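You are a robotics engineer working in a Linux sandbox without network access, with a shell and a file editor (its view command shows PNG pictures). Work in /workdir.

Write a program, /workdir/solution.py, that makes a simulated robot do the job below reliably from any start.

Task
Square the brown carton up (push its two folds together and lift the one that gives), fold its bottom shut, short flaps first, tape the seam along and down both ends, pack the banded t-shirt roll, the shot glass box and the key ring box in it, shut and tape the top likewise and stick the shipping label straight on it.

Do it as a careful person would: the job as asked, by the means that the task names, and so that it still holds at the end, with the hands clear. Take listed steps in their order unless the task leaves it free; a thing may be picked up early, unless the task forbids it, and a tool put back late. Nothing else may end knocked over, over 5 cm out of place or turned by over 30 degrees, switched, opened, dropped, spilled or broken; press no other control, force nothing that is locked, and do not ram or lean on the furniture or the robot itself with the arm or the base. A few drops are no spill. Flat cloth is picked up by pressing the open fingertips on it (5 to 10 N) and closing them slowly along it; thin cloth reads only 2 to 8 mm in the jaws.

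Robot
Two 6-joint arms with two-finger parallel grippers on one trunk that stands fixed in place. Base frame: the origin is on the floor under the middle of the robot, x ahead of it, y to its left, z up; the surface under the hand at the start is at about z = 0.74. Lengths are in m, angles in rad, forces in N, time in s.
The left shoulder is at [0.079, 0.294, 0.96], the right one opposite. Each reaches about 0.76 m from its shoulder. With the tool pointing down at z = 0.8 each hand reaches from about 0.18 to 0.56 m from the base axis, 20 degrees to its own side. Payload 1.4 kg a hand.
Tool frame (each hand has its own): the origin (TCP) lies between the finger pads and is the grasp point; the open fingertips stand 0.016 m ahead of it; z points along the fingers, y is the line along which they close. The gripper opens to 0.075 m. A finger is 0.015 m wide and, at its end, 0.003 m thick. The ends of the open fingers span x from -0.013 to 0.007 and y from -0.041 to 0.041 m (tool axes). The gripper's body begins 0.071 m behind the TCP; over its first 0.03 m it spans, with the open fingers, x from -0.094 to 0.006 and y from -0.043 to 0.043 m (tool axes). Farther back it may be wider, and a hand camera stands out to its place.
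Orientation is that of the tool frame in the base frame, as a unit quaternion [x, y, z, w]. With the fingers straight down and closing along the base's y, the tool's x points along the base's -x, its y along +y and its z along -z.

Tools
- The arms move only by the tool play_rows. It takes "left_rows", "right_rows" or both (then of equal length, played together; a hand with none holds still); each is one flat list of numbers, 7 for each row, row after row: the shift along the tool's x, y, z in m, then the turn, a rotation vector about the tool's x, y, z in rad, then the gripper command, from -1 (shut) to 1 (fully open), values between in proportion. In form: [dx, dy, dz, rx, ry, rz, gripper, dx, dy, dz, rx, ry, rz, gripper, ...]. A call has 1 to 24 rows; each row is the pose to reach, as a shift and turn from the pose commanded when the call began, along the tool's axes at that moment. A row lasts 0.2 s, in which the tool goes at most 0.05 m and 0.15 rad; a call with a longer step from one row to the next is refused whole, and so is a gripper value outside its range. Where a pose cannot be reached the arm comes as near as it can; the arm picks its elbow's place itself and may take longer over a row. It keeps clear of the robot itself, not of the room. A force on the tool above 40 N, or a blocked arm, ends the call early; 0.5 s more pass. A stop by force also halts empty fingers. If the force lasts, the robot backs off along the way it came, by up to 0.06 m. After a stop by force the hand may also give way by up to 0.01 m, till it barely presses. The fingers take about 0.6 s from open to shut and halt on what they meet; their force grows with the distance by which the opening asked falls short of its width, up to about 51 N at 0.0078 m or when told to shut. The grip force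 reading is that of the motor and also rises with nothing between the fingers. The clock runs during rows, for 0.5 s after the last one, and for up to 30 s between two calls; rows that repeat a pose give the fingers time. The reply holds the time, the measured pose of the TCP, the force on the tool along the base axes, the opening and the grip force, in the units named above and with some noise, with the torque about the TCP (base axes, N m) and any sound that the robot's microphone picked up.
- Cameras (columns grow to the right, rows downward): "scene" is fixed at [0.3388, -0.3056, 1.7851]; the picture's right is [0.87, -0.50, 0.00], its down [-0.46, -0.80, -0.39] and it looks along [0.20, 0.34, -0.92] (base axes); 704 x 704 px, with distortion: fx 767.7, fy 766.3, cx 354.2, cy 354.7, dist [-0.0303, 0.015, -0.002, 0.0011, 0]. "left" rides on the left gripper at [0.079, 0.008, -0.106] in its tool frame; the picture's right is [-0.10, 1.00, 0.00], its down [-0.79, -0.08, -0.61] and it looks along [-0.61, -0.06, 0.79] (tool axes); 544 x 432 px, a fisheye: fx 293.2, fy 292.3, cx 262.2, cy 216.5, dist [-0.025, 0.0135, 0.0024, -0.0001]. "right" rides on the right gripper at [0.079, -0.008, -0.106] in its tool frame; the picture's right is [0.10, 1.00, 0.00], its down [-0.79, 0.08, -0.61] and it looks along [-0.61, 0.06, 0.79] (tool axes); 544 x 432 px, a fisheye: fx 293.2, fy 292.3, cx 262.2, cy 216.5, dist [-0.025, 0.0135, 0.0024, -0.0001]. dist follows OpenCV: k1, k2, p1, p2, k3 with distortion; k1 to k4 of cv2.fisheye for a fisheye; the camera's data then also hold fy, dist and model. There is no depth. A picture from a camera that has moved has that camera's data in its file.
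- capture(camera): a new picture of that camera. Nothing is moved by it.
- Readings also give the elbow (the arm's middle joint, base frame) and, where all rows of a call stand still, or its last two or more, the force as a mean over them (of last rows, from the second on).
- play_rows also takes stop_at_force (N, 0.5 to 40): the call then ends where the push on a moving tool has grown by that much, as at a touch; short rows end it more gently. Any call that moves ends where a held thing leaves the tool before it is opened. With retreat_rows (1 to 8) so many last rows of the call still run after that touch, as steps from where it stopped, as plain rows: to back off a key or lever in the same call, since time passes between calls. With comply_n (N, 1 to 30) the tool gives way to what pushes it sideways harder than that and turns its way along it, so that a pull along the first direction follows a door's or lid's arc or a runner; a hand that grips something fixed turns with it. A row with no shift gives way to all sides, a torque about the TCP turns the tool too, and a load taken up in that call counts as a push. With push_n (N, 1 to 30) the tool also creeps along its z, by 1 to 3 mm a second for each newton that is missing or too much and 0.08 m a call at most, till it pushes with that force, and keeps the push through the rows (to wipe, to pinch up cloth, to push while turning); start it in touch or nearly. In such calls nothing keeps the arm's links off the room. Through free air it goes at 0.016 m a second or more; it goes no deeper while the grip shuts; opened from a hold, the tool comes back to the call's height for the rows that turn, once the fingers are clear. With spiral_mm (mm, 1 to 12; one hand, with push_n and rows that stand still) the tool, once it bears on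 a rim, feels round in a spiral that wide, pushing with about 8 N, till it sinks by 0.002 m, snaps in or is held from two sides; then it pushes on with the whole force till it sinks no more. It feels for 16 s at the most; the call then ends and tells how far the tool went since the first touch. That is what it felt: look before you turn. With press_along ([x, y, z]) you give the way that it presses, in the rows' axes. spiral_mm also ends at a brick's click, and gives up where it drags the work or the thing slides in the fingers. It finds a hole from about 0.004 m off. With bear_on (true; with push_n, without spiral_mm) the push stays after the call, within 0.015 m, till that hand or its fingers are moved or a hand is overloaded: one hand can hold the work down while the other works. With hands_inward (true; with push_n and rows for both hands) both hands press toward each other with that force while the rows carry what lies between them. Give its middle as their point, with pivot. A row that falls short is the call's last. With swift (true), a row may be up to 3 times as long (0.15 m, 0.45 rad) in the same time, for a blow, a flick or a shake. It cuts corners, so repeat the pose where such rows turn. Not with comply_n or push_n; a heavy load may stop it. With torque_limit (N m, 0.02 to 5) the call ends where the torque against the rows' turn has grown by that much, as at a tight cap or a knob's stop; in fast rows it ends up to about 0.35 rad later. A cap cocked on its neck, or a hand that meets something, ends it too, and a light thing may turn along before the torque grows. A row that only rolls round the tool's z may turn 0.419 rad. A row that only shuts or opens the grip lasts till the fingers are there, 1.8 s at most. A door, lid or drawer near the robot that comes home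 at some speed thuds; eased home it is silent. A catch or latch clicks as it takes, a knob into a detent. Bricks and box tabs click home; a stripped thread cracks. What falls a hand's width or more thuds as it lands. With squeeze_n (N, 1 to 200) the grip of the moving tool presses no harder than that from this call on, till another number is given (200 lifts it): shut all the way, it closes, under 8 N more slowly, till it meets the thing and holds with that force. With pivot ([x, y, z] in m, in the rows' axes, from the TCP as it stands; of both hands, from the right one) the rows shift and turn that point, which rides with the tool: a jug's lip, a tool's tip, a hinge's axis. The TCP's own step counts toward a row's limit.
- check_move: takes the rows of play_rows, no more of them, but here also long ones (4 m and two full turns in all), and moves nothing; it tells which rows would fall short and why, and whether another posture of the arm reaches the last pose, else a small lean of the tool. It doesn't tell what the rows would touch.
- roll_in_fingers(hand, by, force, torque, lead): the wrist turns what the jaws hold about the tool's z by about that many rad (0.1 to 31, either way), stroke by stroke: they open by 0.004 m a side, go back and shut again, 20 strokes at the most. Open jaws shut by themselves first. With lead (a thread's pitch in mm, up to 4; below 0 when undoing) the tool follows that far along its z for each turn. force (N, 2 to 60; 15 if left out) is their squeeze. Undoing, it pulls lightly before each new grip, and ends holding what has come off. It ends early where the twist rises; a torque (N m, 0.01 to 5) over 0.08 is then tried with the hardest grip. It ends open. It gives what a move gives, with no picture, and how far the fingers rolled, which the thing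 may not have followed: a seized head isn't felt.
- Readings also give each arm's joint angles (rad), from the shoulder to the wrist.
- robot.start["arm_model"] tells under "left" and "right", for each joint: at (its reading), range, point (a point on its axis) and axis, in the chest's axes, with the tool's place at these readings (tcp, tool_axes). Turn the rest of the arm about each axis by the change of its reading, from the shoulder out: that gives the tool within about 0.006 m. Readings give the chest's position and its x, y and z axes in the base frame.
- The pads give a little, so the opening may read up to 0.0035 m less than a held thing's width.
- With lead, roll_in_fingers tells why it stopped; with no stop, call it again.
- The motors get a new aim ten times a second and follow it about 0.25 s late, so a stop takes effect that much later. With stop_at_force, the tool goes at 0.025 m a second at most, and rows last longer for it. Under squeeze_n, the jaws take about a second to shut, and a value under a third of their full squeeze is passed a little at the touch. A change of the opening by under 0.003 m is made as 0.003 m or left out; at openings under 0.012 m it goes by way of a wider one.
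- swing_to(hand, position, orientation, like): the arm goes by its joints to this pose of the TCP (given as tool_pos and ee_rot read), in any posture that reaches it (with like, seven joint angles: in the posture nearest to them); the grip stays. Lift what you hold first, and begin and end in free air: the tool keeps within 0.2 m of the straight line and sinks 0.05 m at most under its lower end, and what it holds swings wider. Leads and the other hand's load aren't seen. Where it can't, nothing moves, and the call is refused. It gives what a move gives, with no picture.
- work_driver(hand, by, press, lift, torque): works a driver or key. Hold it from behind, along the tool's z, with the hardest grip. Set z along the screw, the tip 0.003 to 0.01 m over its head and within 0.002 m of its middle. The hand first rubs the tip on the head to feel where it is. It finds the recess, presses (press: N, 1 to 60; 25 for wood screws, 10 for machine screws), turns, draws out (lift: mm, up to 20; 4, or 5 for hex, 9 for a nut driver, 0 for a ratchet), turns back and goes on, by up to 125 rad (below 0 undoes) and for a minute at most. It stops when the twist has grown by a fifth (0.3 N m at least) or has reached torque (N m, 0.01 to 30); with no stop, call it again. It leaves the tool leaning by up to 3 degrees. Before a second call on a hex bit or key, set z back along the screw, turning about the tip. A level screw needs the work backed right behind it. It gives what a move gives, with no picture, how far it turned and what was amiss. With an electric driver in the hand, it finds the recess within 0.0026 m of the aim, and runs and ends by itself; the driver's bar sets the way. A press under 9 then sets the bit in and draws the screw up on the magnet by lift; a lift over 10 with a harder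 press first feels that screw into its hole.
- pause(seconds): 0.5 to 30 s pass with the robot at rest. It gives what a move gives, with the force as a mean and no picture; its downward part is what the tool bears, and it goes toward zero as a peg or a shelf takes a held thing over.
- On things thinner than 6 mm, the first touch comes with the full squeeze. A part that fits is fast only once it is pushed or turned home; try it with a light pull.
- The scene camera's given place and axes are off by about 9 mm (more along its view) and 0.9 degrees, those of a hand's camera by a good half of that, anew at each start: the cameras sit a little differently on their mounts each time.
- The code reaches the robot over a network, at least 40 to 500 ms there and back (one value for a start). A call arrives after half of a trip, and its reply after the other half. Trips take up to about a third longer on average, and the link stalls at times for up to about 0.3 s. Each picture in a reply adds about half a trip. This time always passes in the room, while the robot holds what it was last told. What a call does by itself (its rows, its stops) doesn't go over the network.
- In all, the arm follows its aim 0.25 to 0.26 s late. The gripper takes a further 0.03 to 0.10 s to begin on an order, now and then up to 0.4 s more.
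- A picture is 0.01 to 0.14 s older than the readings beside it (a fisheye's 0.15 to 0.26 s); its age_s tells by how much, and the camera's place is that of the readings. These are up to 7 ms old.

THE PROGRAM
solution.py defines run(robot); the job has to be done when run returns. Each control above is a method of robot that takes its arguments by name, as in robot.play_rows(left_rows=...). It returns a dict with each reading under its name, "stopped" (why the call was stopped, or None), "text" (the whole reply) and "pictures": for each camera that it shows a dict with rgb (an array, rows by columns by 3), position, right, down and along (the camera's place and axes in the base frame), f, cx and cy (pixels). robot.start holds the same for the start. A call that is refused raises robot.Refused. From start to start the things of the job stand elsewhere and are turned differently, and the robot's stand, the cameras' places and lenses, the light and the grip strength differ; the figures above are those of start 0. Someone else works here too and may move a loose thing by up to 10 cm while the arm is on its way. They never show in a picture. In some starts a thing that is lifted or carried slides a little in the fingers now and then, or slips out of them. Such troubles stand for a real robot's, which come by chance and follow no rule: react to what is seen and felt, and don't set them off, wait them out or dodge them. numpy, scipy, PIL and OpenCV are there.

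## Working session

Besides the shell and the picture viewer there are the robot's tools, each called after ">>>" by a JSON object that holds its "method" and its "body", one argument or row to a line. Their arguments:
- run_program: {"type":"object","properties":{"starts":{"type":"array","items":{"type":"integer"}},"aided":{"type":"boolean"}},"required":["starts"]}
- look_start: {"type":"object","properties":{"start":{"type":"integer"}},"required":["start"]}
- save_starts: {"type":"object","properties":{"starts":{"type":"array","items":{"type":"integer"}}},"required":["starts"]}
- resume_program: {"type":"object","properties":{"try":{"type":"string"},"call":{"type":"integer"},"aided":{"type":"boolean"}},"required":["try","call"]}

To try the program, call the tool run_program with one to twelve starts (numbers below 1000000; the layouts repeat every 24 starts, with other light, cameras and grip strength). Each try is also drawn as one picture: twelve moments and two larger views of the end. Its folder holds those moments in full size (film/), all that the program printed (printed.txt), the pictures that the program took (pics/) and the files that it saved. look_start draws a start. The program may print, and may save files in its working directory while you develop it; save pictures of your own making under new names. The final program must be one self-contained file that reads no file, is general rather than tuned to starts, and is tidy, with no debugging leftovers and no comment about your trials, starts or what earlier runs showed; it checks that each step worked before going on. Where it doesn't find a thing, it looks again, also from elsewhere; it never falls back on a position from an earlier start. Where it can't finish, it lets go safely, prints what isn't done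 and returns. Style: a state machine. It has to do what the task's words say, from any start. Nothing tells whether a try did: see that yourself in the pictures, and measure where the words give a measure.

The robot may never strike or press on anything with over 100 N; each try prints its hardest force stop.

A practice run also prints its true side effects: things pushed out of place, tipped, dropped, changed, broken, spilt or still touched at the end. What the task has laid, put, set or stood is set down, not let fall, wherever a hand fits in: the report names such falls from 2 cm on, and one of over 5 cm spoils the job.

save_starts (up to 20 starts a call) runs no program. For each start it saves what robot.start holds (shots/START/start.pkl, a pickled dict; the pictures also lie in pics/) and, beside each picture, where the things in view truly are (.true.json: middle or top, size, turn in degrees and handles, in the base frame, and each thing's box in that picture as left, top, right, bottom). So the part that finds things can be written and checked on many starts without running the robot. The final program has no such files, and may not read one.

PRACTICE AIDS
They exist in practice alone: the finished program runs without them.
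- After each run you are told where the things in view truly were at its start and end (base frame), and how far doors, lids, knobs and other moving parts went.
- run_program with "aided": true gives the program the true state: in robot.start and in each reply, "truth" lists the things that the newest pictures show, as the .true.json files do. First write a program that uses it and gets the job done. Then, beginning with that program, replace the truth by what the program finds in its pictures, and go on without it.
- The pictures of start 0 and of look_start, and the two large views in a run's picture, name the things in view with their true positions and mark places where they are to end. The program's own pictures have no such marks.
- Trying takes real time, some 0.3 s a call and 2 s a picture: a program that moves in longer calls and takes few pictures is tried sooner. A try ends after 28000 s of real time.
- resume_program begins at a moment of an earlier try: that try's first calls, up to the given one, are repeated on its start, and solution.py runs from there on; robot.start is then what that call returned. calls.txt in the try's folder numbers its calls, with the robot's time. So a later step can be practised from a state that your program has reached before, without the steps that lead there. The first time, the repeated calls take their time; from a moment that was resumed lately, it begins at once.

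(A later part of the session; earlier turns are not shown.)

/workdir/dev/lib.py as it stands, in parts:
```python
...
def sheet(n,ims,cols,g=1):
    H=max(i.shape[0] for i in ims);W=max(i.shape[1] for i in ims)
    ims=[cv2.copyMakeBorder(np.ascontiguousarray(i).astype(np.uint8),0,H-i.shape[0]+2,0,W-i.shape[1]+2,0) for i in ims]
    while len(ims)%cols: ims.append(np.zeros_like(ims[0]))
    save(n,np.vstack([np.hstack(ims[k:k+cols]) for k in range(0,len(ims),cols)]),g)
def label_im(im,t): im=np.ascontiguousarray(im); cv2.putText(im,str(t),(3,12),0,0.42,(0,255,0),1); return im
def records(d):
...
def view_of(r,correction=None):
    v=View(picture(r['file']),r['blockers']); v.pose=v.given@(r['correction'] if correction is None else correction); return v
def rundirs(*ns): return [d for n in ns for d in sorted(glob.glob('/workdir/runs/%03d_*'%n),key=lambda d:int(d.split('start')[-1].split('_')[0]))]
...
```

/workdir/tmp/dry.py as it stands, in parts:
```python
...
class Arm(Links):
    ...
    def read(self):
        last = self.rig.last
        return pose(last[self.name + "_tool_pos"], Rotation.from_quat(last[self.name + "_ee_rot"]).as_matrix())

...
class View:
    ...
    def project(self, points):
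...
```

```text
truly, at the start (base frame, m): brown carton middle [0.447, 0.187, 0.742], turned -12.0 degrees; banded t-shirt roll middle [0.422, 0.402, 0.76], turned -89.0 degrees; brown carton inside top [0.438, 0.143, 0.818], turned -12.0 degrees; shot glass box middle [0.529, -0.165, 0.762], turned 92.0 degrees; key ring box middle [0.233, -0.015, 0.753], turned -16.0 degrees; shipping label middle [0.644, -0.138, 0.815], turned -82.0 degrees; silicone wrap middle [0.422, -0.348, 0.772], turned -90.0 degrees; brown carton left wall middle [0.418, 0.193, 0.748], turned to 2.0 degrees (shut 90.0, open 0.0); brown carton left top flap middle [0.436, 0.276, 0.748], turned to 0.0 degrees (shut 90.0, open 0.0); brown carton left bottom flap middle [0.4, 0.11, 0.748], turned to 0.0 degrees (shut 90.0, open 0.0); silicone wrap middle [0.422, -0.265, 0.772], turned -90.0 degrees; oven rack middle [0.482, -0.49, 0.799], turned -90.0 degrees; white shot glass middle [0.417, -0.626, 0.78], turned -90.0 degrees; silicone wrap middle [0.505, -0.348, 0.772], turned -90.0 degrees; brown carton front top flap middle [0.466, 0.274, 0.742], turned to 0.0 degrees (shut 90.0, open 0.0); brown carton front bottom flap middle [0.428, 0.1, 0.742], turned to 0.0 degrees (shut 90.0, open 0.0)
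truly, at the end (base frame, m): brown carton middle [0.384, 0.074, 0.792], turned 28.0 degrees; shipping label middle [0.411, 0.025, 0.845], turned -62.0 degrees; silicone wrap middle [0.422, -0.348, 0.772], turned -90.0 degrees; silicone wrap middle [0.422, -0.265, 0.772], turned -90.0 degrees; folded printed t-shirt middle [0.338, 0.616, 0.792], turned -90.0 degrees; folded printed t-shirt middle [0.344, 0.61, 0.771], turned -89.0 degrees; silicone wrap middle [0.505, -0.348, 0.772], turned -90.0 degrees; oven rack middle [0.482, -0.49, 0.799], turned -90.0 degrees; folded printed t-shirt middle [0.347, 0.614, 0.75], turned -91.0 degrees; silicone wrap middle [0.505, -0.265, 0.772], turned -90.0 degrees; white shot glass middle [0.417, -0.626, 0.78], turned -90.0 degrees; brown carton front top flap middle [0.402, 0.04, 0.843], turned to 90.2 degrees (shut 90.0, open 0.0); brown carton left wall middle [0.325, -0.044, 0.792], turned to 89.6 degrees (shut 90.0, open 0.0); brown carton left top flap middle [0.359, -0.026, 0.839], turned to 89.9 degrees (shut 90.0, open 0.0); brown carton back top flap middle [0.438, -0.028, 0.843], turned to 90.1 degrees (shut 90.0, open 0.0); brown carton back wall middle [0.456, -0.062, 0.792], turned to 90.4 degrees (shut 90.0, open 0.0)
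truly, parts that move: brown carton left wall turns from 90 (shut) to 0 (open) degrees: 2 at the start, 2 to 135 on the way, 89.6 at the end; brown carton left top flap turns from 90 (shut) to 0 (open) degrees: 0 at the start, 0 to 91.1 on the way, 89.9 at the end; brown carton left bottom flap turns from 90 (shut) to 0 (open) degrees: 0 at the start, -0.7 to 98.2 on the way, 89.7 at the end; brown carton front top flap turns from 90 (shut) to 0 (open) degrees: 0 at the start, -1.1 to 90.3 on the way, 90.2 at the end; brown carton front bottom flap turns from 90 (shut) to 0 (open) degrees: 0 at the start, -8.9 to 90.3 on the way, 90 at the end; brown carton back bottom flap turns from 90 (shut) to 0 (open) degrees: 0 at the start, -7.4 to 90.3 on the way, 90 at the end; brown carton right bottom flap turns from 90 (shut) to 0 (open) degrees: -0 at the start, -0 to 91.6 on the way, 89.7 at the end; brown carton back wall turns from 90 (shut) to 0 (open) degrees: 178 at the start, 45 to 178 on the way, 90.4 at the end

start 343: the program ran to its end; ended at 1295 s after 542 calls; force stops 0; side effects: none; picture: runs/130_start343/film.png
truly, at the start (base frame, m): banded t-shirt roll middle [0.28, 0.068, 0.76], turned 82.0 degrees; brown carton inside top [0.466, 0.06, 0.818], turned -90.0 degrees; shot glass box middle [0.346, -0.31, 0.762], turned -91.0 degrees; key ring box middle [0.303, -0.128, 0.753], turned -100.0 degrees; shipping label middle [0.492, -0.28, 0.815], turned -103.0 degrees; brown carton left bottom flap middle [0.426, 0.09, 0.748], turned to 0.0 degrees (shut 90.0, open 0.0); brown carton front bottom flap middle [0.422, 0.06, 0.742], turned to 0.0 degrees (shut 90.0, open 0.0); brown carton back bottom flap middle [0.422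, -0.09, 0.751], turned to 0.0 degrees (shut 90.0, open 0.0); brown carton right bottom flap middle [0.426, -0.12, 0.744], turned to -0.0 degrees (shut 90.0, open 0.0); brown carton left wall middle [0.511, 0.09, 0.748], turned to 2.0 degrees (shut 90.0, open 0.0); brown carton back wall middle [0.511, -0.09, 0.751], turned to 178.0 degrees (shut 90.0, open 0.0); brown carton right wall middle [0.511, -0.121, 0.744], turned to 2.0 degrees (shut 90.0, open 0.0); label feeder middle [0.517, -0.286, 0.777], turned -103.0 degrees; brown carton left top flap middle [0.596, 0.09, 0.748], turned to 0.0 degrees (shut 90.0, open 0.0); brown carton front top flap middle [0.6, 0.059, 0.742], turned to 0.0 degrees (shut 90.0, open 0.0); red tape gun middle [0.557, 0.26, 0.769], turned 4.0 degrees
truly, at the end (base frame, m): brown carton middle [0.386, 0.081, 0.792], turned 27.0 degrees; shipping label middle [0.414, 0.031, 0.845], turned -62.0 degrees; folded printed t-shirt middle [0.338, 0.466, 0.792], turned -90.0 degrees; folded printed t-shirt middle [0.344, 0.46, 0.771], turned -89.0 degrees; folded printed t-shirt middle [0.347, 0.464, 0.75], turned -91.0 degrees; silicone wrap middle [0.422, -0.415, 0.772], turned -90.0 degrees; silicone wrap middle [0.422, -0.498, 0.772], turned -90.0 degrees; silicone wrap middle [0.505, -0.415, 0.772], turned -90.0 degrees; label feeder middle [0.518, -0.286, 0.777], turned -104.0 degrees; silicone wrap middle [0.505, -0.498, 0.772], turned -90.0 degrees; red tape gun middle [0.557, 0.258, 0.769], turned 5.0 degrees; brown carton front top flap middle [0.404, 0.047, 0.843], turned to 90.2 degrees (shut 90.0, open 0.0); brown carton left top flap middle [0.361, -0.019, 0.839], turned to 89.9 degrees (shut 90.0, open 0.0); brown carton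 left wall middle [0.327, -0.037, 0.792], turned to 89.8 degrees (shut 90.0, open 0.0); oven rack middle [0.482, -0.64, 0.799], turned -90.0 degrees; brown carton right top flap middle [0.483, 0.044, 0.839], turned to 89.9 degrees (shut 90.0, open 0.0)
truly, parts that move: brown carton left bottom flap turns from 90 (shut) to 0 (open) degrees: 0 at the start, -0.4 to 92.8 on the way, 89.7 at the end; brown carton front bottom flap turns from 90 (shut) to 0 (open) degrees: 0 at the start, -8.5 to 90.3 on the way, 90 at the end; brown carton back bottom flap turns from 90 (shut) to 0 (open) degrees: 0 at the start, -10.1 to 90.3 on the way, 90 at the end; brown carton right bottom flap turns from 90 (shut) to 0 (open) degrees: -0 at the start, -0.1 to 91.4 on the way, 89.7 at the end; brown carton left wall turns from 90 (shut) to 0 (open) degrees: 2 at the start, 2 to 135 on the way, 89.8 at the end; brown carton back wall turns from 90 (shut) to 0 (open) degrees: 178 at the start, 45 to 178 on the way, 90.2 at the end; brown carton right wall turns from 90 (shut) to 0 (open) degrees: 2 at the start, 2 to 135 on the way, 89.8 at the end; brown carton left top flap turns from 90 (shut) to 0 (open) degrees: 0 at the start, 0 to 91.7 on the way, 89.9 at the end

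start 344: the program ran to its end; ended at 1357 s after 532 calls; force stops 0; side effects: none; picture: runs/130_start344/film.png
truly, at the start (base frame, m): banded t-shirt roll middle [0.333, 0.333, 0.76], turned 118.0 degrees; brown carton inside top [0.398, 0.109, 0.818], turned -97.0 degrees; shot glass box middle [0.49, -0.223, 0.762], turned 16.0 degrees; key ring box middle [0.326, -0.229, 0.753], turned -64.0 degrees; shipping label middle [0.598, -0.227, 0.815], turned -83.0 degrees; silicone wrap middle [0.422, -0.398, 0.772], turned -90.0 degrees; brown carton left bottom flap middle [0.362, 0.144, 0.748], turned to 0.0 degrees (shut 90.0, open 0.0); brown carton front bottom flap middle [0.354, 0.115, 0.742], turned to 0.0 degrees (shut 90.0, open 0.0); silicone wrap middle [0.422, -0.315, 0.772], turned -90.0 degrees; brown carton left wall middle [0.446, 0.134, 0.748], turned to 2.0 degrees (shut 90.0, open 0.0); silicone wrap middle [0.505, -0.398, 0.772], turned -90.0 degrees; brown carton back bottom flap middle [0.336, -0.034, 0.751], turned to 0.0 degrees (shut 90.0, open 0.0); oven rack middle [0.482, -0.54, 0.799], turned -90.0 degrees; white shot glass middle [0.417, -0.676, 0.78], turned -90.0 degrees; silicone wrap middle [0.505, -0.315, 0.772], turned -90.0 degrees; brown carton right bottom flap middle [0.336, -0.065, 0.744], turned to -0.0 degrees (shut 90.0, open 0.0)
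truly, at the end (base frame, m): brown carton middle [0.379, 0.069, 0.792], turned 28.0 degrees; shipping label middle [0.406, 0.019, 0.845], turned -62.0 degrees; silicone wrap middle [0.422, -0.398, 0.772], turned -90.0 degrees; silicone wrap middle [0.422, -0.315, 0.772], turned -90.0 degrees; folded printed t-shirt middle [0.338, 0.566, 0.792], turned -90.0 degrees; folded printed t-shirt middle [0.344, 0.56, 0.771], turned -89.0 degrees; silicone wrap middle [0.505, -0.398, 0.772], turned -90.0 degrees; folded printed t-shirt middle [0.347, 0.564, 0.75], turned -91.0 degrees; silicone wrap middle [0.505, -0.315, 0.772], turned -90.0 degrees; oven rack middle [0.482, -0.54, 0.799], turned -90.0 degrees; white shot glass middle [0.417, -0.676, 0.78], turned -90.0 degrees; brown carton left top flap middle [0.354, -0.03, 0.839], turned to 89.9 degrees (shut 90.0, open 0.0); brown carton left wall middle [0.321, -0.048, 0.792], turned to 89.7 degrees (shut 90.0, open 0.0); brown carton front top flap middle [0.397, 0.035, 0.843], turned to 90.2 degrees (shut 90.0, open 0.0); brown carton back top flap middle [0.434, -0.033, 0.843], turned to 90.1 degrees (shut 90.0, open 0.0); brown carton back wall middle [0.451, -0.067, 0.792], turned to 90.3 degrees (shut 90.0, open 0.0)
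truly, parts that move: brown carton left bottom flap turns from 90 (shut) to 0 (open) degrees: 0 at the start, 0 to 95.9 on the way, 89.7 at the end; brown carton front bottom flap turns from 90 (shut) to 0 (open) degrees: 0 at the start, -8.6 to 90.3 on the way, 90 at the end; brown carton left wall turns from 90 (shut) to 0 (open) degrees: 2 at the start, 2 to 135 on the way, 89.7 at the end; brown carton back bottom flap turns from 90 (shut) to 0 (open) degrees: 0 at the start, -8.9 to 90.3 on the way, 90 at the end; brown carton right bottom flap turns from 90 (shut) to 0 (open) degrees: -0 at the start, -0 to 93.2 on the way, 89.7 at the end; brown carton back wall turns from 90 (shut) to 0 (open) degrees: 178 at the start, 45 to 178 on the way, 90.3 at the end; brown carton right wall turns from 90 (shut) to 0 (open) degrees: 2 at the start, 2 to 135 on the way, 89.7 at the end; brown carton back top flap turns from 90 (shut) to 0 (open) degrees: 0 at the start, -2 to 90.3 on the way, 90.1 at the end

start 345: the program ran to its end; ended at 1315 s after 533 calls; force stops 0; side effects: none; picture: runs/130_start345/film.png
truly, at the start (base frame, m): brown carton middle [0.42, 0.081, 0.742], turned -54.0 degrees; banded t-shirt roll middle [0.289, 0.291, 0.76], turned -150.0 degrees; brown carton inside top [0.384, 0.055, 0.818], turned -54.0 degrees; shot glass box middle [0.253, -0.227, 0.762], turned 134.0 degrees; key ring box middle [0.277, -0.098, 0.753], turned 159.0 degrees; shipping label middle [0.65, -0.209, 0.815], turned -116.0 degrees; brown carton left bottom flap middle [0.333, 0.056, 0.748], turned to 0.0 degrees (shut 90.0, open 0.0); brown carton left wall middle [0.402, 0.106, 0.748], turned to 2.0 degrees (shut 90.0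, open 0.0); brown carton back bottom flap middle [0.436, -0.092, 0.751], turned to 0.0 degrees (shut 90.0, open 0.0); brown carton front bottom flap middle [0.348, 0.029, 0.742], turned to 0.0 degrees (shut 90.0, open 0.0); brown carton left top flap middle [0.471, 0.156, 0.748], turned to 0.0 degrees (shut 90.0, open 0.0); brown carton front top flap middle [0.492, 0.134, 0.742], turned to 0.0 degrees (shut 90.0, open 0.0); brown carton back wall middle [0.508, -0.04, 0.751], turned to 178.0 degrees (shut 90.0, open 0.0); silicone wrap middle [0.422, -0.365, 0.772], turned -90.0 degrees; brown carton back top flap middle [0.58, 0.012, 0.751], turned to 0.0 degrees (shut 90.0, open 0.0); silicone wrap middle [0.505, -0.365, 0.772], turned -90.0 degrees
truly, at the end (base frame, m): brown carton middle [0.379, 0.067, 0.792], turned 30.0 degrees; shipping label middle [0.408, 0.021, 0.845], turned -59.0 degrees; folded printed t-shirt middle [0.338, 0.516, 0.792], turned -90.0 degrees; silicone wrap middle [0.422, -0.365, 0.772], turned -90.0 degrees; folded printed t-shirt middle [0.344, 0.51, 0.771], turned -89.0 degrees; silicone wrap middle [0.422, -0.448, 0.772], turned -90.0 degrees; folded printed t-shirt middle [0.347, 0.514, 0.75], turned -91.0 degrees; silicone wrap middle [0.505, -0.365, 0.772], turned -90.0 degrees; silicone wrap middle [0.505, -0.448, 0.772], turned -90.0 degrees; oven rack middle [0.482, -0.59, 0.799], turned -90.0 degrees; brown carton left top flap middle [0.358, -0.033, 0.839], turned to 89.9 degrees (shut 90.0, open 0.0); brown carton left wall middle [0.325, -0.052, 0.792], turned to 89.6 degrees (shut 90.0, open 0.0); brown carton front top flap middle [0.398, 0.034, 0.843], turned to 90.2 degrees (shut 90.0, open 0.0); brown carton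 back top flap middle [0.437, -0.032, 0.843], turned to 90.1 degrees (shut 90.0, open 0.0); brown carton back wall middle [0.456, -0.065, 0.792], turned to 90.4 degrees (shut 90.0, open 0.0); white shot glass middle [0.417, -0.726, 0.78], turned -90.0 degrees
truly, parts that move: brown carton left bottom flap turns from 90 (shut) to 0 (open) degrees: 0 at the start, -0.8 to 98 on the way, 89.7 at the end; brown carton left wall turns from 90 (shut) to 0 (open) degrees: 2 at the start, 2 to 135 on the way, 89.6 at the end; brown carton back bottom flap turns from 90 (shut) to 0 (open) degrees: 0 at the start, -10 to 90.3 on the way, 90 at the end; brown carton front bottom flap turns from 90 (shut) to 0 (open) degrees: 0 at the start, -8 to 90.3 on the way, 90 at the end; brown carton left top flap turns from 90 (shut) to 0 (open) degrees: 0 at the start, 0 to 90 on the way, 89.9 at the end; brown carton front top flap turns from 90 (shut) to 0 (open) degrees: 0 at the start, -3.9 to 90.3 on the way, 90.2 at the end; brown carton back wall turns from 90 (shut) to 0 (open) degrees: 178 at the start, 45 to 178 on the way, 90.4 at the end; brown carton back top flap turns from 90 (shut) to 0 (open) degrees: 0 at the start, -1.9 to 90.3 on the way, 90.1 at the end

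start 346: the program ran to its end; ended at 1505 s after 576 calls; force stops 0; side effects: none; picture: runs/130_start346/film.png
truly, at the start (base frame, m): banded t-shirt roll middle [0.409, 0.26, 0.76], turned 131.0 degrees; brown carton inside top [0.39, 0.058, 0.818], turned -99.0 degrees; shot glass box middle [0.322, -0.252, 0.762], turned 1.0 degrees; key ring box middle [0.458, -0.309, 0.753], turned 31.0 degrees; shipping label middle [0.699, -0.296, 0.815], turned -103.0 degrees; brown carton left bottom flap middle [0.355, 0.094, 0.748], turned to 0.0 degrees (shut 90.0, open 0.0); brown carton front bottom flap middle [0.346, 0.065, 0.742], turned to 0.0 degrees (shut 90.0, open 0.0); brown carton left wall middle [0.439, 0.08, 0.748], turned to 2.0 degrees (shut 90.0, open 0.0); brown carton back bottom flap middle [0.321, -0.083, 0.751], turned to 0.0 degrees (shut 90.0, open 0.0); brown carton left top flap middle [0.522, 0.066, 0.748], turned to 0.0 degrees (shut 90.0, open 0.0); brown carton back wall middle [0.409, -0.097, 0.751], turned to 178.0 degrees (shut 90.0, open 0.0); brown carton right bottom flap middle [0.32, -0.113, 0.744], turned to -0.0 degrees (shut 90.0, open 0.0); brown carton front top flap middle [0.521, 0.036, 0.742], turned to 0.0 degrees (shut 90.0, open 0.0); silicone wrap middle [0.472, -0.498, 0.772], turned -90.0 degrees; silicone wrap middle [0.472, -0.415, 0.772], turned -90.0 degrees; brown carton right wall middle [0.404, -0.127, 0.744], turned to 2.0 degrees (shut 90.0, open 0.0)
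truly, at the end (base frame, m): brown carton middle [0.384, 0.069, 0.792], turned 30.0 degrees; shipping label middle [0.413, 0.021, 0.845], turned -60.0 degrees; folded printed t-shirt middle [0.388, 0.466, 0.792], turned -90.0 degrees; folded printed t-shirt middle [0.394, 0.46, 0.771], turned -89.0 degrees; folded printed t-shirt middle [0.397, 0.464, 0.75], turned -91.0 degrees; silicone wrap middle [0.472, -0.415, 0.772], turned -90.0 degrees; silicone wrap middle [0.472, -0.498, 0.772], turned -90.0 degrees; silicone wrap middle [0.555, -0.415, 0.772], turned -90.0 degrees; silicone wrap middle [0.555, -0.498, 0.772], turned -90.0 degrees; brown carton left top flap middle [0.364, -0.032, 0.839], turned to 89.9 degrees (shut 90.0, open 0.0); brown carton left wall middle [0.331, -0.052, 0.792], turned to 89.7 degrees (shut 90.0, open 0.0); brown carton front top flap middle [0.404, 0.036, 0.843], turned to 90.2 degrees (shut 90.0, open 0.0); brown carton back top flap middle [0.443, -0.031, 0.843], turned to 90.1 degrees (shut 90.0, open 0.0); brown carton back wall middle [0.462, -0.064, 0.792], turned to 90.3 degrees (shut 90.0, open 0.0); brown carton right top flap middle [0.483, 0.037, 0.839], turned to 89.9 degrees (shut 90.0, open 0.0); oven rack middle [0.532, -0.64, 0.799], turned -90.0 degrees
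truly, parts that move: brown carton left bottom flap turns from 90 (shut) to 0 (open) degrees: 0 at the start, -2.5 to 96.4 on the way, 89.7 at the end; brown carton front bottom flap turns from 90 (shut) to 0 (open) degrees: 0 at the start, -9.8 to 90.3 on the way, 90 at the end; brown carton left wall turns from 90 (shut) to 0 (open) degrees: 2 at the start, 2 to 135 on the way, 89.7 at the end; brown carton back bottom flap turns from 90 (shut) to 0 (open) degrees: 0 at the start, -10.1 to 90.3 on the way, 90 at the end; brown carton left top flap turns from 90 (shut) to 0 (open) degrees: 0 at the start, 0 to 91.2 on the way, 89.9 at the end; brown carton back wall turns from 90 (shut) to 0 (open) degrees: 178 at the start, 45 to 178 on the way, 90.3 at the end; brown carton right bottom flap turns from 90 (shut) to 0 (open) degrees: -0 at the start, -1.3 to 91.7 on the way, 89.7 at the end; brown carton front top flap turns from 90 (shut) to 0 (open) degrees: 0 at the start, -1 to 90.3 on the way, 90.2 at the end
tape: the tape does not take hold

start 347: the program ran to its end; ended at 1389 s after 536 calls; force stops 0; side effects: none; picture: runs/130_start347/film.png
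truly, at the start (base frame, m): banded t-shirt roll middle [0.329, 0.255, 0.76], turned 63.0 degrees; brown carton inside top [0.454, 0.099, 0.818], turned -98.0 degrees; shot glass box middle [0.493, -0.213, 0.762], turned -81.0 degrees; key ring box middle [0.303, -0.214, 0.753], turned -166.0 degrees; shipping label middle [0.624, -0.251, 0.815], turned -53.0 degrees; silicone wrap middle [0.422, -0.448, 0.772], turned -90.0 degrees; brown carton left bottom flap middle [0.418, 0.134, 0.748], turned to 0.0 degrees (shut 90.0, open 0.0); brown carton front bottom flap middle [0.41, 0.105, 0.742], turned to 0.0 degrees (shut 90.0, open 0.0); silicone wrap middle [0.422, -0.365, 0.772], turned -90.0 degrees; silicone wrap middle [0.505, -0.448, 0.772], turned -90.0 degrees; oven rack middle [0.482, -0.59, 0.799], turned -90.0 degrees; brown carton left wall middle [0.502, 0.122, 0.748], turned to 2.0 degrees (shut 90.0, open 0.0); white shot glass middle [0.417, -0.726, 0.78], turned -90.0 degrees; silicone wrap middle [0.505, -0.365, 0.772], turned -90.0 degrees; brown carton back bottom flap middle [0.39, -0.044, 0.751], turned to 0.0 degrees (shut 90.0, open 0.0); brown carton left top flap middle [0.586, 0.111, 0.748], turned to 0.0 degrees (shut 90.0, open 0.0)
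truly, at the end (base frame, m): brown carton middle [0.375, 0.07, 0.792], turned 29.0 degrees; shipping label middle [0.405, 0.023, 0.845], turned -61.0 degrees; folded printed t-shirt middle [0.338, 0.516, 0.792], turned -90.0 degrees; silicone wrap middle [0.422, -0.365, 0.772], turned -90.0 degrees; folded printed t-shirt middle [0.344, 0.51, 0.771], turned -89.0 degrees; silicone wrap middle [0.422, -0.448, 0.772], turned -90.0 degrees; folded printed t-shirt middle [0.347, 0.514, 0.75], turned -91.0 degrees; silicone wrap middle [0.505, -0.365, 0.772], turned -90.0 degrees; silicone wrap middle [0.505, -0.448, 0.772], turned -90.0 degrees; oven rack middle [0.482, -0.59, 0.799], turned -90.0 degrees; brown carton left top flap middle [0.353, -0.03, 0.839], turned to 89.9 degrees (shut 90.0, open 0.0); brown carton left wall middle [0.319, -0.049, 0.792], turned to 89.6 degrees (shut 90.0, open 0.0); brown carton front top flap middle [0.394, 0.037, 0.843], turned to 90.2 degrees (shut 90.0, open 0.0); brown carton back top flap middle [0.432, -0.031, 0.843], turned to 90.1 degrees (shut 90.0, open 0.0); brown carton back wall middle [0.45, -0.064, 0.792], turned to 90.4 degrees (shut 90.0, open 0.0); white shot glass middle [0.417, -0.726, 0.78], turned -90.0 degrees
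truly, parts that move: brown carton left bottom flap turns from 90 (shut) to 0 (open) degrees: 0 at the start, -2.2 to 97.8 on the way, 89.7 at the end; brown carton front bottom flap turns from 90 (shut) to 0 (open) degrees: 0 at the start, -7.2 to 90.3 on the way, 90 at the end; brown carton left wall turns from 90 (shut) to 0 (open) degrees: 2 at the start, 2 to 135 on the way, 89.6 at the end; brown carton back bottom flap turns from 90 (shut) to 0 (open) degrees: 0 at the start, -7.7 to 90.3 on the way, 90 at the end; brown carton left top flap turns from 90 (shut) to 0 (open) degrees: 0 at the start, 0 to 93 on the way, 89.9 at the end; brown carton right bottom flap turns from 90 (shut) to 0 (open) degrees: -0 at the start, -0.1 to 94.2 on the way, 89.7 at the end; brown carton back wall turns from 90 (shut) to 0 (open) degrees: 178 at the start, 45 to 178 on the way, 90.4 at the end; brown carton right wall turns from 90 (shut) to 0 (open) degrees: 2 at the start, 2 to 135 on the way, 89.6 at the end
```

```bash
cd /workdir; for s in 341 337; do echo "--- $s"; sed -n '/== survey/,/== place_flat/p' runs/130_start$s/log.txt | cut -c1-170; done; grep "park" runs/130_start341/moves.txt | tail -42 | cut -c1-170
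```

```text
--- 341
== survey #56 t=95
  #57 scene find_flat c [0.478 0.118 0.746] yaw 94.4 up 0.00 shear 88 flaps [0. 0. 0. 0.] (1.6s)
  #57 scene find_thing t-shirt roll [0.303 0.055 0.74 ] yaw 87.1 (0.6s)
  #57 scene find_thing shot glass box [ 0.466 -0.142  0.74 ] yaw -163.7 (0.5s)
  #57 scene find_thing key ring box [ 0.293 -0.18   0.74 ] yaw -123.5 (1.4s)
  #57 scene find_thing tape gun [0.527 0.36  0.769] yaw 0.8 (0.7s)
  #57 scene find_thing label [ 0.619 -0.126  0.815] yaw 0.3 (0.9s)
spot tape gun [ 0.475  0.285 80.   ] 0.03 0.24
== park #65 t=123
  #66 scene find_thing t-shirt roll [0.302 0.055 0.74 ] yaw -90.4 (0.3s)
  #69 left still_there t-shirt roll 0.9 [-0.6  0.3 -2.4]
spot t-shirt roll [ 0.28  0.32 60.  ] 0.034 0.45
== park #77 t=150
  #78 scene find_thing shot glass box [ 0.466 -0.142  0.74 ] yaw -163.7 (0.3s)
  #81 right still_there shot glass box 0.94 [ 1.   0.4 -0.3]
spot shot glass box [  0.28  -0.3  165.  ] 0.047 0.24
== park #89 t=172
  #90 scene find_thing key ring box [ 0.293 -0.18   0.74 ] yaw -123.5 (0.9s)
  #93 right still_there key ring box 0.94 [1.1 1.5 0.5]
** TROUBLE park #95 the key ring box is not in the jaws ['park:1735', 'put_aside:1723', 'pick_up:1359']
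== park #101 t=194
  #103 scene find_thing key ring box [ 0.229 -0.134  0.74 ] yaw 57.2 (1.3s)
  #106 right still_there key ring box 0.9 [-1.1  0.8  4. ]
** TROUBLE park #108 the key ring box is not in the jaws ['park:1735', 'put_aside:1723', 'pick_up:1359']
== park #114 t=220
  #116 scene find_thing key ring box [ 0.228 -0.134  0.74 ] yaw 58.7 (1.3s)
  #119 right still_there key ring box 0.9 [-0.8  0.   2.7]
** TROUBLE park #121 the key ring box is not in the jaws ['park:1735', 'put_aside:1723', 'pick_up:1359']
== park #127 t=246
  #129 scene find_thing key ring box [ 0.229 -0.134  0.74 ] yaw 56.7 (1.2s)
  #132 right still_there key ring box 0.9 [-0.5  0.2  1.1]
** TROUBLE park #134 the key ring box is not in the jaws ['park:1735', 'put_aside:1723', 'pick_up:1359']
== park #139 t=270
  #141 scene find_thing key ring box [ 0.228 -0.134  0.74 ] yaw 59.6 (1.2s)
  #144 right still_there key ring box 0.9 [-0.4  0.   1.3]
** TROUBLE park #146 the key ring box is not in the jaws ['park:1735', 'put_aside:1723', 'pick_up:1359']
== END park #151 t=294
--- 337
== survey #56 t=103
  #57 scene find_flat c [0.529 0.082 0.746] yaw 73.2 up 0.00 shear 88 flaps [0. 0. 0. 0.] (1.5s)
  #57 scene find_thing t-shirt roll [0.424 0.374 0.74 ] yaw -99.6 (0.5s)
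  #57 scene find_thing shot glass box [ 0.589 -0.168  0.74 ] yaw -99.4 (0.6s)
  #57 scene find_thing key ring box [ 0.404 -0.133  0.74 ] yaw -25.1 (1.2s)
  #57 scene find_thing tape gun [0.593 0.389 0.769] yaw -3.6 (0.7s)
  #57 scene find_thing label [ 0.678 -0.152  0.815] yaw -0.3 (0.7s)
spot tape gun [ 0.475  0.285 70.   ] 0.035 0.21
== park #65 t=131
  #67 scene find_thing t-shirt roll [0.424 0.374 0.74 ] yaw 80.5 (0.3s)
  #70 left still_there t-shirt roll 0.88 [ 1.7 -3.3 -0.4]
spot t-shirt roll [0.3  0.32 0.  ] 0.04 0.26
== park #78 t=158
  #79 scene find_thing shot glass box [ 0.589 -0.168  0.74 ] yaw -99.4 (0.3s)
  #82 right still_there shot glass box 0.84 [2.6 1.  0.6]
** TROUBLE park #83 the shot glass box is not in the jaws ['park:1735', 'put_aside:1723', 'pick_up:1359']
== park #89 t=175
  #91 scene find_thing shot glass box [ 0.589 -0.168  0.74 ] yaw -99.4 (0.3s)
  #93 right still_there shot glass box 0.87 [2.2 1.8 0. ]
** TROUBLE park #95 the shot glass box is not in the jaws ['park:1735', 'put_aside:1723', 'pick_up:1359']
== park #101 t=198
  #103 scene find_thing shot glass box [ 0.589 -0.168  0.74 ] yaw -100.3 (0.3s)
  #106 right still_there shot glass box 0.84 [2.5 1.1 0.6]
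** TROUBLE park #107 the shot glass box is not in the jaws ['park:1735', 'put_aside:1723', 'pick_up:1359']
== park #113 t=219
  #115 scene find_thing shot glass box [ 0.587 -0.168  0.74 ] yaw -100.6 (0.3s)
  #118 right still_there shot glass box 0.85 [2.9 1.1 0.6]
** TROUBLE park #119 the shot glass box is not in the jaws ['park:1735', 'put_aside:1723', 'pick_up:1359']
== park #124 t=239
  #126 scene find_thing shot glass box [ 0.586 -0.168  0.74 ] yaw -100.6 (0.3s)
  #129 right still_there shot glass box 0.83 [1.9 1.4 0.6]
spot shot glass box [ 0.28 -0.32 30.  ] 0.046 0.3
== park #137 t=270
  #138 scene find_thing key ring box [ 0.404 -0.132  0.74 ] yaw -25.2 (0.9s)
  #141 right still_there key ring box 0.92 [ 1.5 -1.   0. ]
spot key ring box [ 0.32 -0.4  15.  ] 0.031 0.33
== park #149 t=294
== place_flat #149 t=294
#102 park 1734 r 9 at [ 307 -297  999] F [-1  0 -1] q [ 0.   -0.22  0.    1.93  1.12  1.57  0.09] gap 0.02 miss 2
#104 park 1735 r 1 at [ 307 -297 1001] F [1 0 0] q [ 0.   -0.22  0.    1.92  1.12  1.56  0.09] gap 0.0696 miss 2
#105 park 1735 r 11 at [ 246 -106  830] F [0 0 1] q [ 0.85  0.45  0.    1.93  0.9   1.58 -0.06] gap 0.0696 miss 2
#107 park 1735 r 4 at [ 240 -113  766] F [1 2 0] q [ 0.85  0.58  0.    2.05  0.66  1.58 -0.06] gap 0.0696 miss 3
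#108 park 1735 r 5 at [ 241 -115  765] F [0 0 1] q [ 0.85  0.58  0.    2.05  0.65  1.59 -0.06] gap 0.0 miss 1
#109 park None l 1 at [280 320 889] F [ 1  1 -1] q [-0.24 -0.06  0.    2.25  0.91  1.57  0.83] gap 0.074 miss 0
#110 park None l 5 at [280 320 889] F [0 1 1] q [-0.24 -0.06  0.    2.25  0.91  1.57  0.83] gap 0.074 miss 0
#111 park None l 4 at [279 319 947] F [ 0  0 -2] q [-0.24 -0.12  0.    2.06  1.16  1.57  0.83] gap 0.074 miss 2
#112 park None r 1 at [ 240 -115  765] F [0 1 1] q [ 0.85  0.58  0.    2.05  0.65  1.59 -0.06] gap 0.0 miss 0
#113 park None r 5 at [ 240 -114  765] F [0 0 0] q [ 0.85  0.58  0.    2.05  0.65  1.59 -0.06] gap 0.02 miss 0
#114 park None r 4 at [ 245 -109  823] F [-1 -1 -1] q [ 0.85  0.46  0.    1.96  0.87  1.59 -0.07] gap 0.02 miss 2
#115 park 1734 r 11 at [ 307 -299  999] F [ 0  1 -1] q [-0.   -0.22  0.    1.93  1.11  1.57  0.07] gap 0.02 miss 2
#117 park 1735 r 1 at [ 306 -299 1000] F [-1 -1  0] q [-0.   -0.23  0.    1.93  1.12  1.57  0.08] gap 0.0701 miss 1
#118 park 1735 r 11 at [ 246 -105  830] F [ 0 -1  1] q [ 0.86  0.44  0.    1.93  0.9   1.59 -0.07] gap 0.0701 miss 2
#120 park 1735 r 4 at [ 239 -114  767] F [-1  2  1] q [ 0.86  0.57  0.    2.05  0.65  1.59 -0.08] gap 0.0701 miss 3
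#121 park 1735 r 5 at [ 240 -115  765] F [0 0 0] q [ 0.86  0.58  0.    2.05  0.65  1.59 -0.08] gap 0.0 miss 1
#122 park None l 1 at [280 319 947] F [0 0 1] q [-0.23 -0.12  0.    2.06  1.16  1.57  0.83] gap 0.074 miss 0
#123 park None l 5 at [280 319 947] F [0 0 1] q [-0.23 -0.12  0.    2.06  1.16  1.57  0.83] gap 0.074 miss 0
#124 park None l 4 at [ 280  319 1005] F [-1  1 -4] q [-0.23 -0.13  0.    1.84  1.39  1.57  0.83] gap 0.074 miss 2
#125 park None r 1 at [ 240 -114  765] F [-1 -1  0] q [ 0.86  0.58  0.    2.05  0.65  1.59 -0.08] gap 0.0 miss 0
#126 park None r 5 at [ 240 -114  765] F [ 0 -1  0] q [ 0.86  0.58  0.    2.05  0.65  1.59 -0.08] gap 0.02 miss 0
#127 park None r 4 at [ 244 -109  822] F [ 0  1 -2] q [ 0.86  0.46  0.    1.96  0.87  1.59 -0.08] gap 0.02 miss 2
#128 park 1734 r 11 at [ 307 -298  999] F [2 0 0] q [ 0.   -0.22  0.    1.93  1.12  1.57  0.08] gap 0.02 miss 1
#130 park 1735 r 1 at [ 306 -297 1000] F [0 0 1] q [ 0.   -0.23  0.    1.93  1.12  1.57  0.09] gap 0.0697 miss 1
#131 park 1735 r 11 at [ 248 -106  830] F [ 0 -1  0] q [ 0.85  0.45  0.    1.93  0.9   1.59 -0.05] gap 0.0697 miss 2
#133 park 1735 r 4 at [ 241 -114  767] F [-1 -1  2] q [ 0.84  0.58  0.    2.05  0.66  1.59 -0.05] gap 0.0697 miss 3
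#134 park 1735 r 5 at [ 242 -116  765] F [-1 -1  0] q [ 0.84  0.58  0.    2.05  0.65  1.59 -0.06] gap 0.0 miss 2
#135 park None l 1 at [ 281  319 1005] F [ 0 -1  0] q [-0.24 -0.13  0.    1.83  1.39  1.57  0.83] gap 0.074 miss 0
#136 park None l 5 at [ 281  319 1005] F [0 1 0] q [-0.24 -0.13  0.    1.83  1.39  1.57  0.83] gap 0.074 miss 0
#137 park None r 1 at [ 241 -116  766] F [-3 -4  0] q [ 0.84  0.58  0.    2.05  0.66  1.59 -0.06] gap 0.0 miss 1
#138 park None r 5 at [ 242 -116  766] F [-1 -1  0] q [ 0.84  0.58  0.    2.04  0.66  1.59 -0.06] gap 0.02 miss 1
#139 park None r 5 at [ 246 -111  824] F [ 0  0 -1] q [ 0.84  0.46  0.    1.95  0.88  1.59 -0.06] gap 0.02 miss 2
#140 park 1734 r 11 at [ 308 -298 1000] F [0 1 0] q [-0.   -0.22  0.    1.92  1.12  1.57  0.08] gap 0.02 miss 2
#142 park 1735 r 1 at [ 308 -298 1000] F [-2  1 -2] q [-0.   -0.22  0.    1.92  1.12  1.57  0.09] gap 0.0699 miss 2
#143 park 1735 r 11 at [ 245 -105  830] F [1 1 0] q [ 0.86  0.44  0.    1.94  0.89  1.59 -0.08] gap 0.0699 miss 2
#145 park 1735 r 4 at [ 239 -113  766] F [0 0 1] q [ 0.86  0.57  0.    2.06  0.65  1.59 -0.09] gap 0.0699 miss 3
#146 park 1735 r 5 at [ 239 -115  765] F [-1  0  0] q [ 0.86  0.58  0.    2.06  0.65  1.59 -0.09] gap 0.0 miss 1
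#147 park None l 1 at [ 281  319 1005] F [0 0 0] q [-0.24 -0.13  0.    1.83  1.39  1.57  0.83] gap 0.074 miss 0
#148 park None l 5 at [ 281  319 1005] F [0 0 0] q [-0.24 -0.13  0.    1.83  1.39  1.57  0.83] gap 0.074 miss 0
#149 park None r 1 at [ 239 -115  765] F [0 0 0] q [ 0.86  0.58  0.    2.06  0.65  1.59 -0.09] gap 0.0 miss 0
#150 park None r 5 at [ 239 -115  765] F [ 1  0 -1] q [ 0.86  0.58  0.    2.06  0.65  1.59 -0.09] gap 0.02 miss 0
#151 park None r 4 at [ 243 -110  823] F [ 0 -1  0] q [ 0.86  0.45  0.    1.97  0.87  1.59 -0.09] gap 0.02 miss 2
```

```bash
cd /workdir; cat > tmp/v341.py <<'E'
exec(open('/workdir/dev/lib.py').read())
d=rundirs(130)[5]; R={r['n']:r for r in records(d) if r['kind']=='view'}
ims=[]
for n in (90,103,141):
    v=view_of(R[n]); u=v.project([0.24,-0.16,0.76]).astype(int)
    im=cv2.resize(v.rgb[u[1]-60:u[1]+60,u[0]-60:u[0]+60],None,fx=3.5,fy=3.5,interpolation=cv2.INTER_CUBIC); ims.append(label_im(im,n))
for n in (93,106,144):
    v=view_of(R[n]); ims.append(label_im(cv2.resize(v.rgb[::-1,::-1],None,fx=0.85,fy=0.85),n))
sheet('a',ims,3,0.8)
E
python3 tmp/v341.py; grep "park" runs/130_start337/moves.txt | sed -n 12,70p | grep " r " | cut -c1-170 | grep "1735"
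```

```text
#80 park 1735 r 1 at [ 330 -368  868] F [-2  0  1] q [-0.24  0.43  0.    1.81  1.07  1.59  0.01] gap 0.065 miss 1
#81 park 1735 r 13 at [ 587 -180  839] F [-4  0  0] q [0.11 1.03 0.   0.87 1.13 1.42 1.85] gap 0.065 miss 3
#83 park 1735 r 4 at [ 584 -171  795] F [-8 -3  7] q [0.12 1.09 0.   0.92 1.03 1.41 1.87] gap 0.0646 miss 24
#92 park 1735 r 15 at [ 568 -164  835] F [-3  0  0] q [0.24 0.71 0.   1.48 0.6  1.7  1.96] gap 0.065 miss 2
#94 park 1735 r 4 at [ 586 -169  773] F [-4 -1  1] q [0.22 0.88 0.   1.43 0.48 1.7  1.95] gap 0.065 miss 2
#95 park 1735 r 5 at [ 589 -168  775] F [2 0 2] q [0.22 0.88 0.   1.42 0.48 1.7  1.95] gap 0.0511 miss 3
#104 park 1735 r 1 at [ 316 -303 1001] F [0 0 0] q [ 0.   -0.22  0.    1.92  1.09  1.59  0.02] gap 0.0652 miss 3
#105 park 1735 r 17 at [ 586 -179  838] F [-3 -1 -1] q [0.11 1.02 0.   0.9  1.11 1.43 1.87] gap 0.0652 miss 2
#107 park 1735 r 4 at [ 584 -171  795] F [-8 -1  6] q [0.12 1.08 0.   0.94 1.02 1.42 1.89] gap 0.0648 miss 24
#116 park 1735 r 1 at [ 314 -302 1003] F [1 1 1] q [ 0.   -0.23  0.    1.92  1.1   1.58  0.02] gap 0.0652 miss 2
#117 park 1735 r 17 at [ 585 -181  839] F [-1  1  0] q [0.1  1.01 0.   0.9  1.11 1.42 1.87] gap 0.0652 miss 4
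#119 park 1735 r 4 at [ 583 -171  792] F [-12  -2   6] q [0.12 1.08 0.   0.96 1.01 1.42 1.89] gap 0.0648 miss 21
#127 park 1735 r 1 at [ 314 -302 1003] F [1 1 1] q [ 0.01 -0.23  0.    1.92  1.11  1.59  0.02] gap 0.0652 miss 2
#128 park 1735 r 15 at [ 573 -168  838] F [-3 -1  1] q [0.21 0.83 0.   1.22 0.87 1.65 1.96] gap 0.0652 miss 3
#130 park 1735 r 4 at [ 583 -166  776] F [6 1 0] q [0.21 0.97 0.   1.22 0.74 1.65 1.96] gap 0.065 miss 5
#131 park 1735 r 5 at [ 587 -168  775] F [-1  1  0] q [0.2  0.98 0.   1.21 0.73 1.66 1.96] gap 0.0486 miss 3
#132 park 1735 r 3 at [ 585 -168  829] F [11  2 -2] q [0.2  0.9  0.   1.12 0.9  1.65 1.96] gap 0.0462 miss 4
#133 park 1735 r 23 at [ 278 -320  824] F [ 1  0 -1] q [-0.08  0.19  0.    2.3   0.7   1.44 -0.59] gap 0.0462 miss 2
#134 park 1735 r 4 at [ 281 -320  786] F [-1  1 11] q [-0.07  0.3   0.    2.35  0.53  1.44 -0.59] gap 0.0462 miss 11
#135 park 1735 r 2 at [ 281 -320  785] F [-3  2 17] q [-0.08  0.31  0.    2.34  0.53  1.44 -0.59] gap 0.0464 miss 15
#136 park 1735 r 5 at [ 280 -319  787] F [0 0 1] q [-0.07  0.3   0.    2.34  0.54  1.44 -0.59] gap 0.0654 miss 17 STRAIN [ -1  55  20 -76   3  -4] 18
#137 park 1735 r 2 at [ 284 -328  835] F [ 0  0 -3] q [-0.1   0.18  0.    2.24  0.77  1.44 -0.62] gap 0.0654 miss 2
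#139 park 1735 r 1 at [ 285 -328  835] F [ 2  0 -1] q [-0.11  0.18  0.    2.24  0.76  1.44 -0.63] gap 0.0703 miss 2
#140 park 1735 r 9 at [ 402 -133  829] F [-5 -2  1] q [0.39 0.59 0.   1.65 0.83 1.58 0.84] gap 0.0703 miss 1
#142 park 1735 r 4 at [ 404 -133  767] F [-1 -2  0] q [0.39 0.72 0.   1.71 0.64 1.58 0.84] gap 0.0703 miss 3
#143 park 1735 r 5 at [ 404 -133  766] F [0 0 1] q [0.39 0.73 0.   1.71 0.64 1.59 0.84] gap 0.049 miss 2
#144 park 1735 r 3 at [ 403 -132  823] F [-3 -4 -2] q [0.39 0.61 0.   1.64 0.83 1.59 0.84] gap 0.049 miss 1
#145 park 1735 r 13 at [ 321 -398  815] F [-2  0 -1] q [-0.28  0.31  0.    2.15  0.62  1.6  -0.53] gap 0.049 miss 2
#146 park 1735 r 4 at [ 321 -400  769] F [0 1 1] q [-0.28  0.44  0.    2.2   0.44  1.6  -0.53] gap 0.049 miss 3
#147 park 1735 r 2 at [ 321 -400  766] F [0 1 3] q [-0.28  0.45  0.    2.2   0.42  1.6  -0.53] gap 0.049 miss 4
#148 park 1735 r 5 at [ 321 -400  764] F [1 0 2] q [-0.28  0.46  0.    2.21  0.41  1.59 -0.53] gap 0.0701 miss 2
#149 park 1735 r 2 at [ 319 -398  828] F [-5  0 -1] q [-0.28  0.28  0.    2.13  0.67  1.59 -0.53] gap 0.0701 miss 2
```

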